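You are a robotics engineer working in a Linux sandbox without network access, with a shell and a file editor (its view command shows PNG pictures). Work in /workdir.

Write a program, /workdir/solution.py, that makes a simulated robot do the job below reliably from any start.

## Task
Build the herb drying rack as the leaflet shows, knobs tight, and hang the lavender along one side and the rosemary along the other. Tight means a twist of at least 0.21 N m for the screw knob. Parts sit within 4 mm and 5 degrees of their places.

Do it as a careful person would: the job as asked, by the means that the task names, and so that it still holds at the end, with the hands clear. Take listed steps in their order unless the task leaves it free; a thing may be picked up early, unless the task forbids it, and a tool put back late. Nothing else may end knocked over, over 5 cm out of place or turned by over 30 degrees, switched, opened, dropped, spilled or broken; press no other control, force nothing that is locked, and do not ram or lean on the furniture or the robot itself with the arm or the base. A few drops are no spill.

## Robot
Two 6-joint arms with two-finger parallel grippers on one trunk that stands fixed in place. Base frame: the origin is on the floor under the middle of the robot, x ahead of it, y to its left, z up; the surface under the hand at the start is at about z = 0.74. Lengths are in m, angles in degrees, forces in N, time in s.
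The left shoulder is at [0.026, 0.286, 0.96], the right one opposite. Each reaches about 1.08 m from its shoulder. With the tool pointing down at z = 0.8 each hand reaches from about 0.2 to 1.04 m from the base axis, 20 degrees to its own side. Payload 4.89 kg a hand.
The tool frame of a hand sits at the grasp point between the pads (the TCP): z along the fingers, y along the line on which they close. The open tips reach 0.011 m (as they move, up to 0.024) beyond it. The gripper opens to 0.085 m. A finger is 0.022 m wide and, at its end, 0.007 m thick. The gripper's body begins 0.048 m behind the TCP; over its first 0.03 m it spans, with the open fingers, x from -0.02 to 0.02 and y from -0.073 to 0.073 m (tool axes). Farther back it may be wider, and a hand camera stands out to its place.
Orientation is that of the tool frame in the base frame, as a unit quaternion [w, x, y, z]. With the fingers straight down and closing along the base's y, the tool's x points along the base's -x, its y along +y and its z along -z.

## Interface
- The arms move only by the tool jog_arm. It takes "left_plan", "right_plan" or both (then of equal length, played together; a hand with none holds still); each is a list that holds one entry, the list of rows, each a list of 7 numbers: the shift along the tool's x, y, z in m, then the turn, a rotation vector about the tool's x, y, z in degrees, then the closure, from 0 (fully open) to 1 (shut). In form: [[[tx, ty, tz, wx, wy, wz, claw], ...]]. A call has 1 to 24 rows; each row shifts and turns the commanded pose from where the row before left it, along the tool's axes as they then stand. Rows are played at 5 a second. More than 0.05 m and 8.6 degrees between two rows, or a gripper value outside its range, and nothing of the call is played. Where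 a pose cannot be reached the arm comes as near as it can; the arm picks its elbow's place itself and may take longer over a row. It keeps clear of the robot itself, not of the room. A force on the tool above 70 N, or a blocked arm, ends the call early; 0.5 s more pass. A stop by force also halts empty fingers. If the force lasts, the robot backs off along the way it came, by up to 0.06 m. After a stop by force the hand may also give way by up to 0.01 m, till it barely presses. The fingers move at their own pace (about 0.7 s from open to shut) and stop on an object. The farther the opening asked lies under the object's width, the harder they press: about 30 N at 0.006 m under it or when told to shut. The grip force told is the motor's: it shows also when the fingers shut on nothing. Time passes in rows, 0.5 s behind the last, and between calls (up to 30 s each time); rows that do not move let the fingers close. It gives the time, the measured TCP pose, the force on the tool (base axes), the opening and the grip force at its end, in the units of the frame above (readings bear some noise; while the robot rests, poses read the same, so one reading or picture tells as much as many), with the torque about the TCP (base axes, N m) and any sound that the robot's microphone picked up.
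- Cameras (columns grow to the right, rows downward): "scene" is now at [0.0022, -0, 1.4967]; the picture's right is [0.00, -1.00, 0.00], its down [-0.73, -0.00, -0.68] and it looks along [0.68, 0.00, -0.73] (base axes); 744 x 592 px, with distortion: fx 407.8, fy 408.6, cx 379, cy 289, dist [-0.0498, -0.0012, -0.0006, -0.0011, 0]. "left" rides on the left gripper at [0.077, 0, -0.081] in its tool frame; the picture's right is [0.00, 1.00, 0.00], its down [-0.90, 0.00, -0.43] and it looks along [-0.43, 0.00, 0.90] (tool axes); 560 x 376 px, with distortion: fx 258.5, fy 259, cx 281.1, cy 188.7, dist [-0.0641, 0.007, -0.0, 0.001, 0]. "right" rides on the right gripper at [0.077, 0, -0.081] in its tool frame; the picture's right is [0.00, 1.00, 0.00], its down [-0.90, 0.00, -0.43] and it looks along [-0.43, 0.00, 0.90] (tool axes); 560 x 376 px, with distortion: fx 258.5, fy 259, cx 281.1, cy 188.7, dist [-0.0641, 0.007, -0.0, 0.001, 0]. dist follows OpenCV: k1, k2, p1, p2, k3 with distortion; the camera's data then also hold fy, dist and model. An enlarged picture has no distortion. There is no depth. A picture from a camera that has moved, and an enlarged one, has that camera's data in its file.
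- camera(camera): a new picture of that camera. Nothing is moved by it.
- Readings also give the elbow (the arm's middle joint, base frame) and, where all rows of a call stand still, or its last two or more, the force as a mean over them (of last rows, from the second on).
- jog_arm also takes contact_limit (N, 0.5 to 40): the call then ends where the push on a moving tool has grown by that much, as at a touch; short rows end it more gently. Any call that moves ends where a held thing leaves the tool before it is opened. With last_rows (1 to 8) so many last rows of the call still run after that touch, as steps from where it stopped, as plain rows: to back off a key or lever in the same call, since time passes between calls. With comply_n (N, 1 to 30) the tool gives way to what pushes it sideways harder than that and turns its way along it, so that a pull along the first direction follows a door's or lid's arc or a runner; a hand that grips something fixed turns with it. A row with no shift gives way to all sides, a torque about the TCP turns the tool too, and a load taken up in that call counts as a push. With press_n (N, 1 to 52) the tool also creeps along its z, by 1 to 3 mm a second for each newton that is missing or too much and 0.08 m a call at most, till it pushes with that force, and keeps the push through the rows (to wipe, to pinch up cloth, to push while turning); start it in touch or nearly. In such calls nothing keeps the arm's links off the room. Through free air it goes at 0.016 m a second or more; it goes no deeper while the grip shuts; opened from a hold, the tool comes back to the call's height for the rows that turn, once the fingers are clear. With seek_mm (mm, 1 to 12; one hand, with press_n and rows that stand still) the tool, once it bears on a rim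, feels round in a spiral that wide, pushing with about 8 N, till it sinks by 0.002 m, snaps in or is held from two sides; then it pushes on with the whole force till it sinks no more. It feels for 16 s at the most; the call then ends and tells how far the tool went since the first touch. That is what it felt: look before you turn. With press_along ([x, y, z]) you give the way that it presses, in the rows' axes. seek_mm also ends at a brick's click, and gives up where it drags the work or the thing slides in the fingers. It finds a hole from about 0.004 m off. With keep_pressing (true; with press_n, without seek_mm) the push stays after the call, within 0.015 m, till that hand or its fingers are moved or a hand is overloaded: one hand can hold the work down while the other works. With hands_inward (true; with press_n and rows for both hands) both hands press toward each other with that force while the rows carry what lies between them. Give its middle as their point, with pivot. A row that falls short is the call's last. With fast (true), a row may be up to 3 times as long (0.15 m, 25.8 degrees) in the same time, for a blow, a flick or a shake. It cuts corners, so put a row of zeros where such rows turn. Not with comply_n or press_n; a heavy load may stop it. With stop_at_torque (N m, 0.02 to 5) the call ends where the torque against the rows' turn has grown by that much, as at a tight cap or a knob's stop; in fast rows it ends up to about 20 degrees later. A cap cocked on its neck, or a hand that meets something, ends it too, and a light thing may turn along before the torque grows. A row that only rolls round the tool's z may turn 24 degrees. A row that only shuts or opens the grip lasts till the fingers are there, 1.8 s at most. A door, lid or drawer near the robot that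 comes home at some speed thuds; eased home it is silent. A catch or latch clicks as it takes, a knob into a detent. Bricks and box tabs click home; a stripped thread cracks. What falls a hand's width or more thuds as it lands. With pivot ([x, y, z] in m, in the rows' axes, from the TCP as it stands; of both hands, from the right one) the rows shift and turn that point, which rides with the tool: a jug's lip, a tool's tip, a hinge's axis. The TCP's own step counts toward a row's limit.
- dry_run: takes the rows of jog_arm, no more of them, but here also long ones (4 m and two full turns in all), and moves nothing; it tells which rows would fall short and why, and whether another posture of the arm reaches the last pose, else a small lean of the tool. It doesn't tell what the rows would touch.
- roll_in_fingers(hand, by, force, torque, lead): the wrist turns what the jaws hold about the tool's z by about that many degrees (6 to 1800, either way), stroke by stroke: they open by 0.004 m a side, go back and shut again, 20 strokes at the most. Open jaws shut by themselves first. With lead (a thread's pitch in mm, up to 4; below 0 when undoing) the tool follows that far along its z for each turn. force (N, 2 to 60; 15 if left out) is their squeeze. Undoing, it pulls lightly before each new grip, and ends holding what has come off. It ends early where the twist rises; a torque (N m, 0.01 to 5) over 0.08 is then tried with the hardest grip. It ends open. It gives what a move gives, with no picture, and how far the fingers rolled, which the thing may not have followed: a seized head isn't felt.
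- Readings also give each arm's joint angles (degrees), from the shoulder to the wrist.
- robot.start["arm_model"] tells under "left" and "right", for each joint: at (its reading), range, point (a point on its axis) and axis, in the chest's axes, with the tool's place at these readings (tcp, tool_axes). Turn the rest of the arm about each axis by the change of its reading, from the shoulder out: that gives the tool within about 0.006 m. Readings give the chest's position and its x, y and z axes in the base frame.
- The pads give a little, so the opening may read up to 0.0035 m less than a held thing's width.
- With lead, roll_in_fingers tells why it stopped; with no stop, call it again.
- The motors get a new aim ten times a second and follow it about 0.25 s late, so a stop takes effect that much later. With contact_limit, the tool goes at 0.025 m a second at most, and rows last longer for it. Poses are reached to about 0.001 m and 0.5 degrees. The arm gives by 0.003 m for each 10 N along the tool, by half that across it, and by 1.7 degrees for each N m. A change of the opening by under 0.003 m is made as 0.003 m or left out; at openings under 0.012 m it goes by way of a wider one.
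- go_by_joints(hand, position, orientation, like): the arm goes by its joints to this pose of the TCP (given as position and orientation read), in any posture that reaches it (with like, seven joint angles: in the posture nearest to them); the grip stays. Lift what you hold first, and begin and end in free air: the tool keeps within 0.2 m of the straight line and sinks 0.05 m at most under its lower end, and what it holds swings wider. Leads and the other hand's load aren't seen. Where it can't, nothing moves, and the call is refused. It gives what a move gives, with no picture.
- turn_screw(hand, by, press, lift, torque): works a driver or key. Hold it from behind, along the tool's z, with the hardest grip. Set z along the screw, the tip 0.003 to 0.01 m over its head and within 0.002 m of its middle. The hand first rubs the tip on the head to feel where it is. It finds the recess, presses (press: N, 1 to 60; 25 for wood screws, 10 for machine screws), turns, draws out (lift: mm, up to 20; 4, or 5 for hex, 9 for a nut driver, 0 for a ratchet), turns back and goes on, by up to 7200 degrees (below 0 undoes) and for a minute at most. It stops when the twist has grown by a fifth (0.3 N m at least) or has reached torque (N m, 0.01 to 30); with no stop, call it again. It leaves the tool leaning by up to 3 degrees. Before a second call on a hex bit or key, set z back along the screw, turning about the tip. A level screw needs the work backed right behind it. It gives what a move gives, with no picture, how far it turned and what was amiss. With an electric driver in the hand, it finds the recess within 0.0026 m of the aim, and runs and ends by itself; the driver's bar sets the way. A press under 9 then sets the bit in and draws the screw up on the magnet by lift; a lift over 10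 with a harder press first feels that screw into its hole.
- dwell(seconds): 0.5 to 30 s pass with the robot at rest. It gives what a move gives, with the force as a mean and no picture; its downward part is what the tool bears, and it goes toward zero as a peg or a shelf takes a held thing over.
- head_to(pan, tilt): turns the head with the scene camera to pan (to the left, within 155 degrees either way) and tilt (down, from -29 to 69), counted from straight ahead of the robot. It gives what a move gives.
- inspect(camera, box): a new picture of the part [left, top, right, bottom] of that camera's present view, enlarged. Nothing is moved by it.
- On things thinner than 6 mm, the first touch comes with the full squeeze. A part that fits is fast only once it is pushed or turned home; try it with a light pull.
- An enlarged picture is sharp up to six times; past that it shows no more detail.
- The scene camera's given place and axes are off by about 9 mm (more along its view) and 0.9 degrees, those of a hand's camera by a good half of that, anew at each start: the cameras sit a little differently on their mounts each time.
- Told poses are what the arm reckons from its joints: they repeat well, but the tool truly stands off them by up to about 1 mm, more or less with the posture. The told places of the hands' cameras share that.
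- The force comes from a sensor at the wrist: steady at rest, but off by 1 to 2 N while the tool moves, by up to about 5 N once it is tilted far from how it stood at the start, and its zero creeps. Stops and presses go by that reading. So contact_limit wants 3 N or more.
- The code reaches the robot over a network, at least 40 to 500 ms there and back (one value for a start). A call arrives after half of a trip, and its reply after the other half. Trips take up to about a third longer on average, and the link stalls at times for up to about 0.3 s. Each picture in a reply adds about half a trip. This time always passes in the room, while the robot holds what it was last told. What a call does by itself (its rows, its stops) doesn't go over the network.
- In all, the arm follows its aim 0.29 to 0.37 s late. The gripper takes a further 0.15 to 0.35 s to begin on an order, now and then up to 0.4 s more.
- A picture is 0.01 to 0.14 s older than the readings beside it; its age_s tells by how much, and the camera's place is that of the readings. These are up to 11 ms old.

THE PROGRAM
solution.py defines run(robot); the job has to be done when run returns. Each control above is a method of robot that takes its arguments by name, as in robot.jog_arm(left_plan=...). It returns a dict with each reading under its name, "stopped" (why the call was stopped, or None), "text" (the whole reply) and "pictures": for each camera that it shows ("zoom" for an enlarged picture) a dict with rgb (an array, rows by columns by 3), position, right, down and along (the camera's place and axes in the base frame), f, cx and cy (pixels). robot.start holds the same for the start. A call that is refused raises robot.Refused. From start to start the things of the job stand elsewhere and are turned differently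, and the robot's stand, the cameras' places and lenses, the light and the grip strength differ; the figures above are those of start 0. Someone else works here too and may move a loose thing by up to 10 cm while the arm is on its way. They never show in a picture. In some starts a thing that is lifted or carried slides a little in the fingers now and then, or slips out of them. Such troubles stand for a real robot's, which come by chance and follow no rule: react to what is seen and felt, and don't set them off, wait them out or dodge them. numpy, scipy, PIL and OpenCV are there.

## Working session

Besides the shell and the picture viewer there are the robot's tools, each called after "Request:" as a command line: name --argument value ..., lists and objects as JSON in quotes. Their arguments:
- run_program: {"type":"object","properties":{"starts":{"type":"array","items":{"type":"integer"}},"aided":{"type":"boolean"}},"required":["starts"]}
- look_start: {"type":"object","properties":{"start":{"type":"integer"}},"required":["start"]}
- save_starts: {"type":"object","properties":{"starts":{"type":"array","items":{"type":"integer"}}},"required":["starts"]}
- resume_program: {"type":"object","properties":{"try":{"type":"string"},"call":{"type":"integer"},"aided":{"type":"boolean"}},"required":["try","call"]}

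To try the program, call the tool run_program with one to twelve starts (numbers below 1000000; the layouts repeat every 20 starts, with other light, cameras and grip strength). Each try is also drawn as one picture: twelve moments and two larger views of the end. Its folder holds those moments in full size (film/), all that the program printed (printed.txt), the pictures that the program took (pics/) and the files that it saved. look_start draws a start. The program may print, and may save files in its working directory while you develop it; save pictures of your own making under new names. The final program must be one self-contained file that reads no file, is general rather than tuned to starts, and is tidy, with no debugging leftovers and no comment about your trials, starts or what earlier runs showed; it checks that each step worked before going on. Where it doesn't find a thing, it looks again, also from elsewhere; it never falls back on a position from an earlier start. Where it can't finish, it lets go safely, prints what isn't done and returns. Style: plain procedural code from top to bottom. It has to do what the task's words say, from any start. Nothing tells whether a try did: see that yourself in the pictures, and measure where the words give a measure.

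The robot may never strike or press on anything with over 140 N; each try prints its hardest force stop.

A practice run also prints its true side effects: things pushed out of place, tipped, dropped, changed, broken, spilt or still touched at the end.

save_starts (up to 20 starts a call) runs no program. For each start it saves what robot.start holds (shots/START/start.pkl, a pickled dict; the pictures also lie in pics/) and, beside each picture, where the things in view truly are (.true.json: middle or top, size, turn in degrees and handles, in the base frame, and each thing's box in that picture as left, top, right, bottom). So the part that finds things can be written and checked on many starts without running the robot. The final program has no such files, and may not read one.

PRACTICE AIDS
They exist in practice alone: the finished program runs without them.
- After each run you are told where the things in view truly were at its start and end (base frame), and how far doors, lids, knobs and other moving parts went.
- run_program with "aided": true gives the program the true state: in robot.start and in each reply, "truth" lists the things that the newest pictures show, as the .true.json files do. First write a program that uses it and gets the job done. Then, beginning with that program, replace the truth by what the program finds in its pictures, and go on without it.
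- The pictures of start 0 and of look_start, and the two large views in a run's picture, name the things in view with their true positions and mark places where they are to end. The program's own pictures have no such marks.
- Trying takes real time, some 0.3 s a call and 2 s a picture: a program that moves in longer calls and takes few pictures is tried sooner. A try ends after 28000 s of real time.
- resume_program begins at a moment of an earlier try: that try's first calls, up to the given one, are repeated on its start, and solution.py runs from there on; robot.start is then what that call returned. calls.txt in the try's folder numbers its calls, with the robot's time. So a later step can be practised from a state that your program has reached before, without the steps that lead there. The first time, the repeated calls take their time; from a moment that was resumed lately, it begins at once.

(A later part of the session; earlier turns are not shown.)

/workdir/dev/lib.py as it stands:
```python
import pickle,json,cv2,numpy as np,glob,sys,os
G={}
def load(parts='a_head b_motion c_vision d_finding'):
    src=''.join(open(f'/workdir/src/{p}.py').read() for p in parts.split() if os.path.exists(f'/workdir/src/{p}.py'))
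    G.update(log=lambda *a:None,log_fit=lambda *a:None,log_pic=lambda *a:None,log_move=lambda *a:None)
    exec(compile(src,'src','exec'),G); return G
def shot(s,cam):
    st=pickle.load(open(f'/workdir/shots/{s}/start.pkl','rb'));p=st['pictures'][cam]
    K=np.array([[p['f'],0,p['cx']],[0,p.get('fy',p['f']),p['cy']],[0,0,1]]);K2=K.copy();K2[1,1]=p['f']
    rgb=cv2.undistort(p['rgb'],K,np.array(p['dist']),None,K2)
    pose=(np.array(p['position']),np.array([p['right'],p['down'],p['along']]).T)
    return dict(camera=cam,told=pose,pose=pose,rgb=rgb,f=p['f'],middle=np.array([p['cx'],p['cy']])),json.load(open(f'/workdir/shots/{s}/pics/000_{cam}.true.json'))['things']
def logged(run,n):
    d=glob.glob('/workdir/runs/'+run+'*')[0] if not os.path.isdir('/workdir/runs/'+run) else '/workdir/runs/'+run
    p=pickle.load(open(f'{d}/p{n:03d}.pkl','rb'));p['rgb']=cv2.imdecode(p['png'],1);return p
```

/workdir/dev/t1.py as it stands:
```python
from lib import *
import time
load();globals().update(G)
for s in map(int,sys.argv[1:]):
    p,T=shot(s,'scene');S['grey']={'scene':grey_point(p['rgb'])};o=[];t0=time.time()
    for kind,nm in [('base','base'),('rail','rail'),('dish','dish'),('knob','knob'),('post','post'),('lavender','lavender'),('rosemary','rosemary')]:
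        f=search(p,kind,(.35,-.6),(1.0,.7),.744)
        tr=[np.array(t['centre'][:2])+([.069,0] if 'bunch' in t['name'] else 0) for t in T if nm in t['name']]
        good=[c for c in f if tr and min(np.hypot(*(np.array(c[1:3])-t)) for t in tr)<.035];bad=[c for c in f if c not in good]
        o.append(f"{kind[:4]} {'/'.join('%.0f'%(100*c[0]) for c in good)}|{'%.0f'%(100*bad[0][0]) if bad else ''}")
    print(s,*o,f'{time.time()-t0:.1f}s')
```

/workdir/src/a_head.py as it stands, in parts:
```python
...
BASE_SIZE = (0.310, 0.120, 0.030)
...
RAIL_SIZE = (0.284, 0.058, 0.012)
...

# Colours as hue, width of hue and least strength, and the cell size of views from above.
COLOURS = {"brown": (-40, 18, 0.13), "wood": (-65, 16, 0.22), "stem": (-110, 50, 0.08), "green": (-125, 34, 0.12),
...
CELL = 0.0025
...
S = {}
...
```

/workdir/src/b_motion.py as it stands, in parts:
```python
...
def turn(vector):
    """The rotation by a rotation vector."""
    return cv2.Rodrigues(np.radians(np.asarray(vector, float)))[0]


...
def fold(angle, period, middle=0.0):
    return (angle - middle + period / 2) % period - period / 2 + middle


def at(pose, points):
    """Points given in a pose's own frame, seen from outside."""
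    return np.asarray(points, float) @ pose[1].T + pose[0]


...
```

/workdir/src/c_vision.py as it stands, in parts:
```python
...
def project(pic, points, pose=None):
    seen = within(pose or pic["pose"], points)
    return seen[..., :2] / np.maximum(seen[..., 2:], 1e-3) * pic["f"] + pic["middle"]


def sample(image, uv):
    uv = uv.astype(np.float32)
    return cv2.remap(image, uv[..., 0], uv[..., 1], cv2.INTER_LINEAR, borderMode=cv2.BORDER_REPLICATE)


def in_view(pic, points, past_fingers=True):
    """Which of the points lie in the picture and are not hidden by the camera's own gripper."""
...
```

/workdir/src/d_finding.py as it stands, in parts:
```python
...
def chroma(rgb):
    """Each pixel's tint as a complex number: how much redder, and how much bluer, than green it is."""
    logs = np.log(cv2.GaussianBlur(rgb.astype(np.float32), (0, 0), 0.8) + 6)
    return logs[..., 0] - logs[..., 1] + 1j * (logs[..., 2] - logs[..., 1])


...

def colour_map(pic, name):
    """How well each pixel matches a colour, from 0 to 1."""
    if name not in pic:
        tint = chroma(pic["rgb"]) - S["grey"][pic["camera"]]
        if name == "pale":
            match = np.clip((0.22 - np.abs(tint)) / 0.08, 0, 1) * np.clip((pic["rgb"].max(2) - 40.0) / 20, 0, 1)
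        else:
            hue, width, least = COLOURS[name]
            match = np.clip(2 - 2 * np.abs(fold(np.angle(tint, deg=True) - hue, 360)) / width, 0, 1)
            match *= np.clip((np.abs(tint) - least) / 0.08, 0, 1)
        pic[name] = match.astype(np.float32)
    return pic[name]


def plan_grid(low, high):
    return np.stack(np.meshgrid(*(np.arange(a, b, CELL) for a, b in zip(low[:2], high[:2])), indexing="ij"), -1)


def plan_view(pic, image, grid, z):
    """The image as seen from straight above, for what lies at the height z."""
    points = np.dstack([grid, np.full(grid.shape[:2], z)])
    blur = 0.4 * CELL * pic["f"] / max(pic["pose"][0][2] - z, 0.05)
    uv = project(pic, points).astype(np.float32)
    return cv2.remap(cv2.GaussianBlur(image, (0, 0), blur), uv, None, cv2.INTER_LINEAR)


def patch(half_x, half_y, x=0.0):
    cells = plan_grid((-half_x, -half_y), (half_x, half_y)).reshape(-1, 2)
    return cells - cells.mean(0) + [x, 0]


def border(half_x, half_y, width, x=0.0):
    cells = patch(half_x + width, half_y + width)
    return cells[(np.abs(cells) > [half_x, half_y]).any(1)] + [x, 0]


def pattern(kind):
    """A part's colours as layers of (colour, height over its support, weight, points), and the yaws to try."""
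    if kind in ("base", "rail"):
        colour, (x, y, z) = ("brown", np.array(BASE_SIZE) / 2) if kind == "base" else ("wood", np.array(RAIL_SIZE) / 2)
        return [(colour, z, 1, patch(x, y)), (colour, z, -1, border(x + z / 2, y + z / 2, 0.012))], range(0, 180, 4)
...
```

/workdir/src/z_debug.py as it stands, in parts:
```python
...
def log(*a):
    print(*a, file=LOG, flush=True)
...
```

View /tmp/a.png

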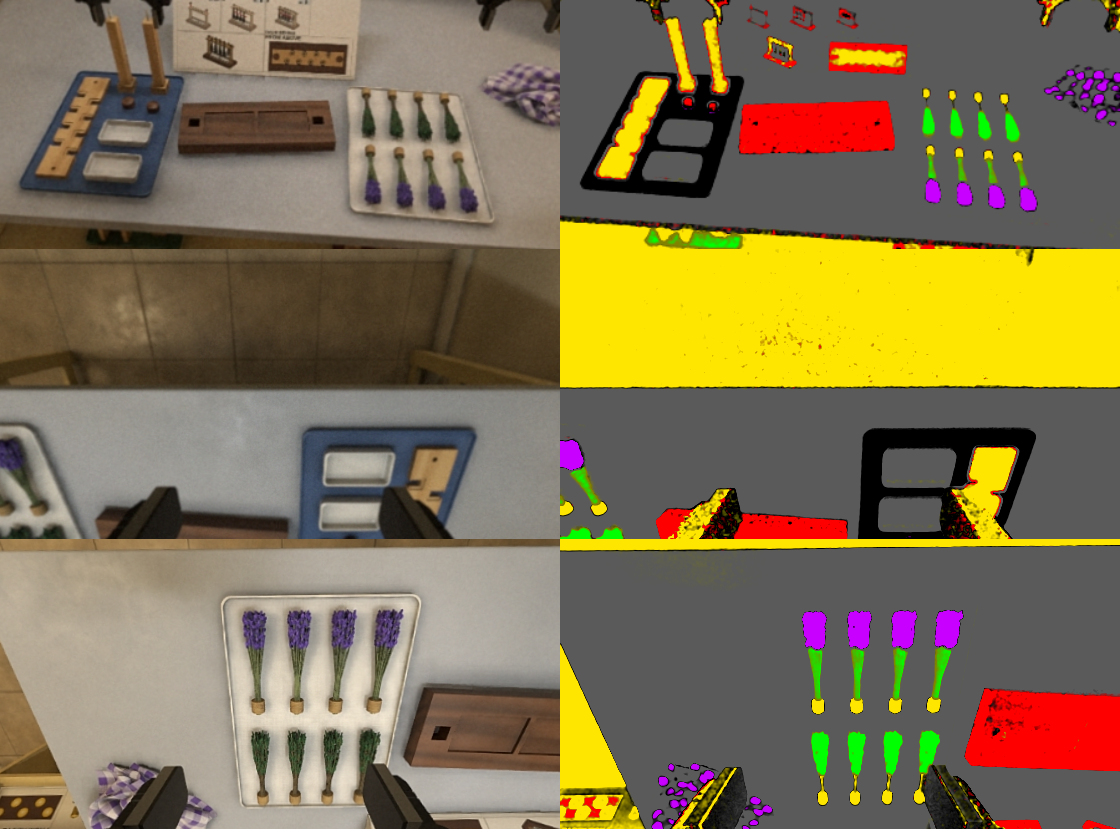

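```bash
cd /workdir; python3 - <<'E'
p='/workdir/src/d_finding.py';s=open(p).read()
i=s.index('def colour_map');
s=s[:i]+'''def colour_map(pic, name):
    """How well each pixel matches a colour, from 0 to 1."""
    if name not in pic:
        tint, light = chroma(pic["rgb"]) - S["grey"][pic["camera"]], pic["rgb"].max(2).astype(float)
        if name == "pale":
            match = np.clip((0.22 - np.abs(tint)) / 0.08, 0, 1) * np.clip((light - 40) / 20, 0, 1)
        else:
            hue, width, least, darkest = COLOURS[name]
            match = np.clip(2 - 2 * np.abs(fold(np.angle(tint, deg=True) - hue, 360)) / width, 0, 1)
            match *= np.clip((np.abs(tint) - least) / 0.08, 0, 1) * np.clip((light - darkest) / 15, 0, 1)
        pic[name] = match.astype(np.float32)
    return pic[name]


def plan_grid(low, high):
    return np.stack(np.meshgrid(*(np.arange(a, b, CELL) for a, b in zip(low[:2], high[:2])), indexing="ij"), -1)


def plan_view(pic, colour, grid, z):
    """The colour as seen from straight above, for what lies at the height z.  What is out of view counts a half."""
    points = np.dstack([grid, np.full(grid.shape[:2], z)])
    blur = 0.4 * CELL * pic["f"] / max(pic["pose"][0][2] - z, 0.05)
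    if colour == "edge":
        logs = cv2.GaussianBlur(np.log(pic["rgb"].max(2).astype(np.float32) + 10), (0, 0), blur + 0.6)
        slope = np.hypot(*np.gradient(sample(logs, project(pic, points))))
        view = np.clip(cv2.dilate(slope, np.ones((3, 3))) / 0.02 - 1, 0, 1)
    else:
        view = sample(cv2.GaussianBlur(colour_map(pic, colour), (0, 0), blur), project(pic, points))
    return np.where(in_view(pic, points), view, 0.5).astype(np.float32)


def patch(half_x, half_y, x=0.0, y=0.0):
    cells = plan_grid((-half_x, -half_y), (half_x, half_y)).reshape(-1, 2)
    return cells - cells.mean(0) + [x, y]


def sides(half_x, half_y, width):
    """Four strips around a rectangle."""
    return [strip for s in (-1, 1) for strip in (patch(half_x, width / 2, 0, s * (half_y + width / 2)),
                                                 patch(width / 2, half_y, s * (half_x + width / 2), 0))]


def pattern(kind):
    """A part's looks as layers of (colour, height over its support, whether it is there, points), and yaws to try."""
    if kind in ("base", "rail"):
        colour, (x, y, z) = ("brown", np.array(BASE_SIZE) / 2) if kind == "base" else ("wood", np.array(RAIL_SIZE) / 2)
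        return ([(colour, z, True, patch(x / 2, y, s * x / 2)) for s in (-1, 1)]
                + [(colour, z, False, strip) for strip in sides(x + z / 2, y + z / 2, 0.012)]), range(0, 180, 4)
    if kind == "dish":
        return ([("pale", 0.012, True, patch(0.046, 0.025))]
                + [("pale", 0.012, False, strip) for strip in sides(0.053, 0.033, 0.007)]), range(0, 180, 6)
    if kind == "dish on grey":
        return ([("pale", 0.012, True, patch(0.046, 0.025))]
                + [("edge", 0.016, True, strip) for strip in sides(0.048, 0.027, 0.003)]
                + [("edge", 0.012, False, np.concatenate(sides(0.066, 0.045, 0.007)))]), range(0, 180, 6)
    if kind == "knob":
        return ([("brown", 0.012, True, patch(0.008, 0.008)), ("wood", 0.012, False, patch(0.016, 0.016))]
                + [("brown", 0.012, False, strip) for strip in sides(0.019, 0.019, 0.007)]), [0]
    if kind == "post":
        return ([("wood", z, True, patch(0.008, 0.008)) for z in (0.01, 0.07, 0.13, 0.183)]
                + [("wood", z, False, np.concatenate(sides(h, h, 0.007))) for z, h in ((0, 0.02), (0.186, 0.014))]), [0]
    head, other = ("purple", "green") if kind == "lavender" else ("green", "purple")
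    return [("wood", 0.01, True, patch(0.007, 0.007, 0.009)), ("pale", 0.012, False, patch(0.035, 0.003, 0.07)),
            ("pale", 0.01, True, np.concatenate([patch(0.005, 0.01, -0.01)] + [
                patch(0.02, 0.004, 0.02, s * 0.018) for s in (-1, 1)])),
            (head, 0.014, True, patch(0.018, 0.008, 0.118)),
            (other, 0.014, False, patch(0.018, 0.008, 0.118))], range(0, 360, 4)


def search(pic, kind, low, high, floor):
    """The places between low and high where the picture shows such a part, as (score, x, y, yaw), the best first."""
    layers, yaws = pattern(kind)
    size = int(max(np.linalg.norm(points, axis=1).max() for *_, points in layers) / CELL) + 2
    grid = plan_grid(np.array(low[:2]) - size * CELL, np.array(high[:2]) + size * CELL)
    views = {(colour, z): plan_view(pic, colour, grid, floor + z) for colour, z, *_ in layers}
    best, best_yaw = np.zeros(grid.shape[:2]), np.zeros(grid.shape[:2])
    for yaw in yaws:
        score = 1.0
        for colour, z, there, points in layers:
            cells = np.rint(points @ turn([0, 0, yaw])[:2, :2].T / CELL).astype(int)
            first = np.minimum(cells.min(0), 0)
            kernel = np.zeros(np.maximum(cells.max(0), 0) - first + 1, np.float32)
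            np.add.at(kernel, tuple((cells - first).T), 1 / len(points))
            share = cv2.filter2D(views[colour, z], -1, kernel, anchor=(int(-first[1]), int(-first[0])))
            score = score * (share if there else 1 - share)
        best_yaw[score > best] = yaw
        best = np.maximum(best, score)
    best, best_yaw, grid = (a[size:-size, size:-size] for a in (best, best_yaw, grid))
    found, apart = [], {"base": 0.1, "rail": 0.1, "dish": 0.05, "dish on grey": 0.05, "post": 0.05}.get(kind, 0.024)
    while best.max() > 0.1 and len(found) < 10:
        cell = np.unravel_index(best.argmax(), best.shape)
        found.append((best[cell], *grid[cell], best_yaw[cell]))
        best[np.linalg.norm(grid - grid[cell], axis=2) < apart] = 0
    return found

'''
open(p,'w').write(s)
p='/workdir/src/a_head.py';s=open(p).read()
i=s.index('# Colours as');j=s.index('CELL =')
s=s[:i]+'''# Colours as hue, width of hue, least strength and least brightness; the cell size of views from above.
COLOURS = {"brown": (-38, 22, 0.12, 25), "wood": (-65, 16, 0.22, 45), "green": (-125, 34, 0.12, 0),
           "purple": (72, 28, 0.2, 0)}
'''+s[j:];open(p,'w').write(s)
E
cd dev; sed -i 's/<.035\]/<.05]/; s/(.dish.,.dish.),/("dish","dish"),("dish on grey","dish"),/' t1.py; python3 t1.py 0 1 4 5 6 10 13 14 18
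```

```text
0 base 50|10 rail 73|26 dish 50/39|52 dish 51/41|52 knob 83/67|49 post 14| lave 70/69/67/67| rose 66/64/60/54|38 14.3s
1 base 26|11 rail 48|25 dish 26/23|49 dish 64/41|45 knob 87/77|51 post 49| lave 67/60/58/56| rose 57/53/47/45|39 13.8s
4 base 62|10 rail 71|24 dish 52/49/12|18 dish 54|50 knob 58/43/24|49 post 43/14| lave 58/55/51/49| rose 52/45/40|48 13.0s
5 base 66|12 rail 68|21 dish 70/64|22 dish 41|51 knob 78/63|57 post 45/45| lave 63/52/51/51| rose 49/48/44/43|35 13.4s
6 base 78|19 rail 59|22 dish 68/66|20 dish 41/36|52 knob 31|60 post 21| lave 29/22/21/18| rose 25/23/19|33 13.2s
10 base 85|11 rail 22| dish 67/62|27 dish 38|56 knob 60|41 post |19 lave 50/50/44/41| rose 49/45/39/36|30 13.6s
13 base 53|12 rail 73|23 dish 46/43|23 dish 39/35|49 knob 88/71/20|52 post 47/37|14 lave 69/68/66/63| rose 70/63/58/52|35 12.8s
14 base 66|11 rail 69|23 dish 42/34|41 dish 37|51 knob 87/84|43 post |11 lave 77/76/76/68|14 rose 77/73/67/61|38 12.4s
18 base 47|11 rail 47|16 dish 58/54|25 dish 38|50 knob 77/69|46 post |18 lave 55/54/52/51| rose 46/45/44/38|33 12.9s
```

```bash
cd /workdir; grep -E "^pic|^fit" runs/006_start0/log.txt | tail -22 | cut -c1-120; python3 dev/ov.py 006_start0 3 21 22 23 24r 25r 20
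```

```text
fit rail_outline d=[-0.01 -0.16  0.2 ] [0.02 0.11 0.09] sup=0.94 shown=0.73 at=[687.8 -29.1 984.5] yaw=-93.97
pic 17 scene f=1916
pic 18 left f=231
pic 19 scene f=1916
pic 20 left f=231
fit rail_outline d=[ 0.29 -0.09  0.11] [-0.54  0.01  0.05] sup=0.91 shown=1.00 at=[688.  -29.7 944.2] yaw=-94.01
pic 21 left f=993
fit knob_outline d=[-0.43  0.   -0.2 ] [-0.  0. -0.] sup=1.00 shown=1.00 at=[747.6 326.  764.5] yaw=-0.00
pic 22 left f=879
fit knob_outline d=[ 2.48 -0.85  0.08] [-0. -0. -0.] sup=0.94 shown=0.83 at=[750.1 325.1 764.6] yaw=-0.00
pic 23 left f=595
fit stud_outline d=[-0.74  0.39 -0.01] [-0. -0.  0.] sup=0.55 shown=1.00 at=[ 678.7 -155.   932.2] yaw=0.00
pic 24 left f=476
pic 25 left f=383
pic 26 left f=1009
fit knob_outline d=[ 0.21 -1.17  0.05] [-0. -0.  0.] sup=0.71 shown=1.00 at=[709.2 253.8 764.8] yaw=0.00
pic 27 left f=885
fit knob_outline d=[ 2.52 -0.25  0.08] [ 0. -0. -0.] sup=0.80 shown=0.83 at=[711.7 253.6 764.9] yaw=-0.00
pic 28 left f=603
fit stud_outline d=[0.37 0.67 0.01] [0. 0. 0.] sup=0.50 shown=1.00 at=[697.4  96.7 932.2] yaw=0.00
pic 29 left f=476
pic 30 left f=393
```

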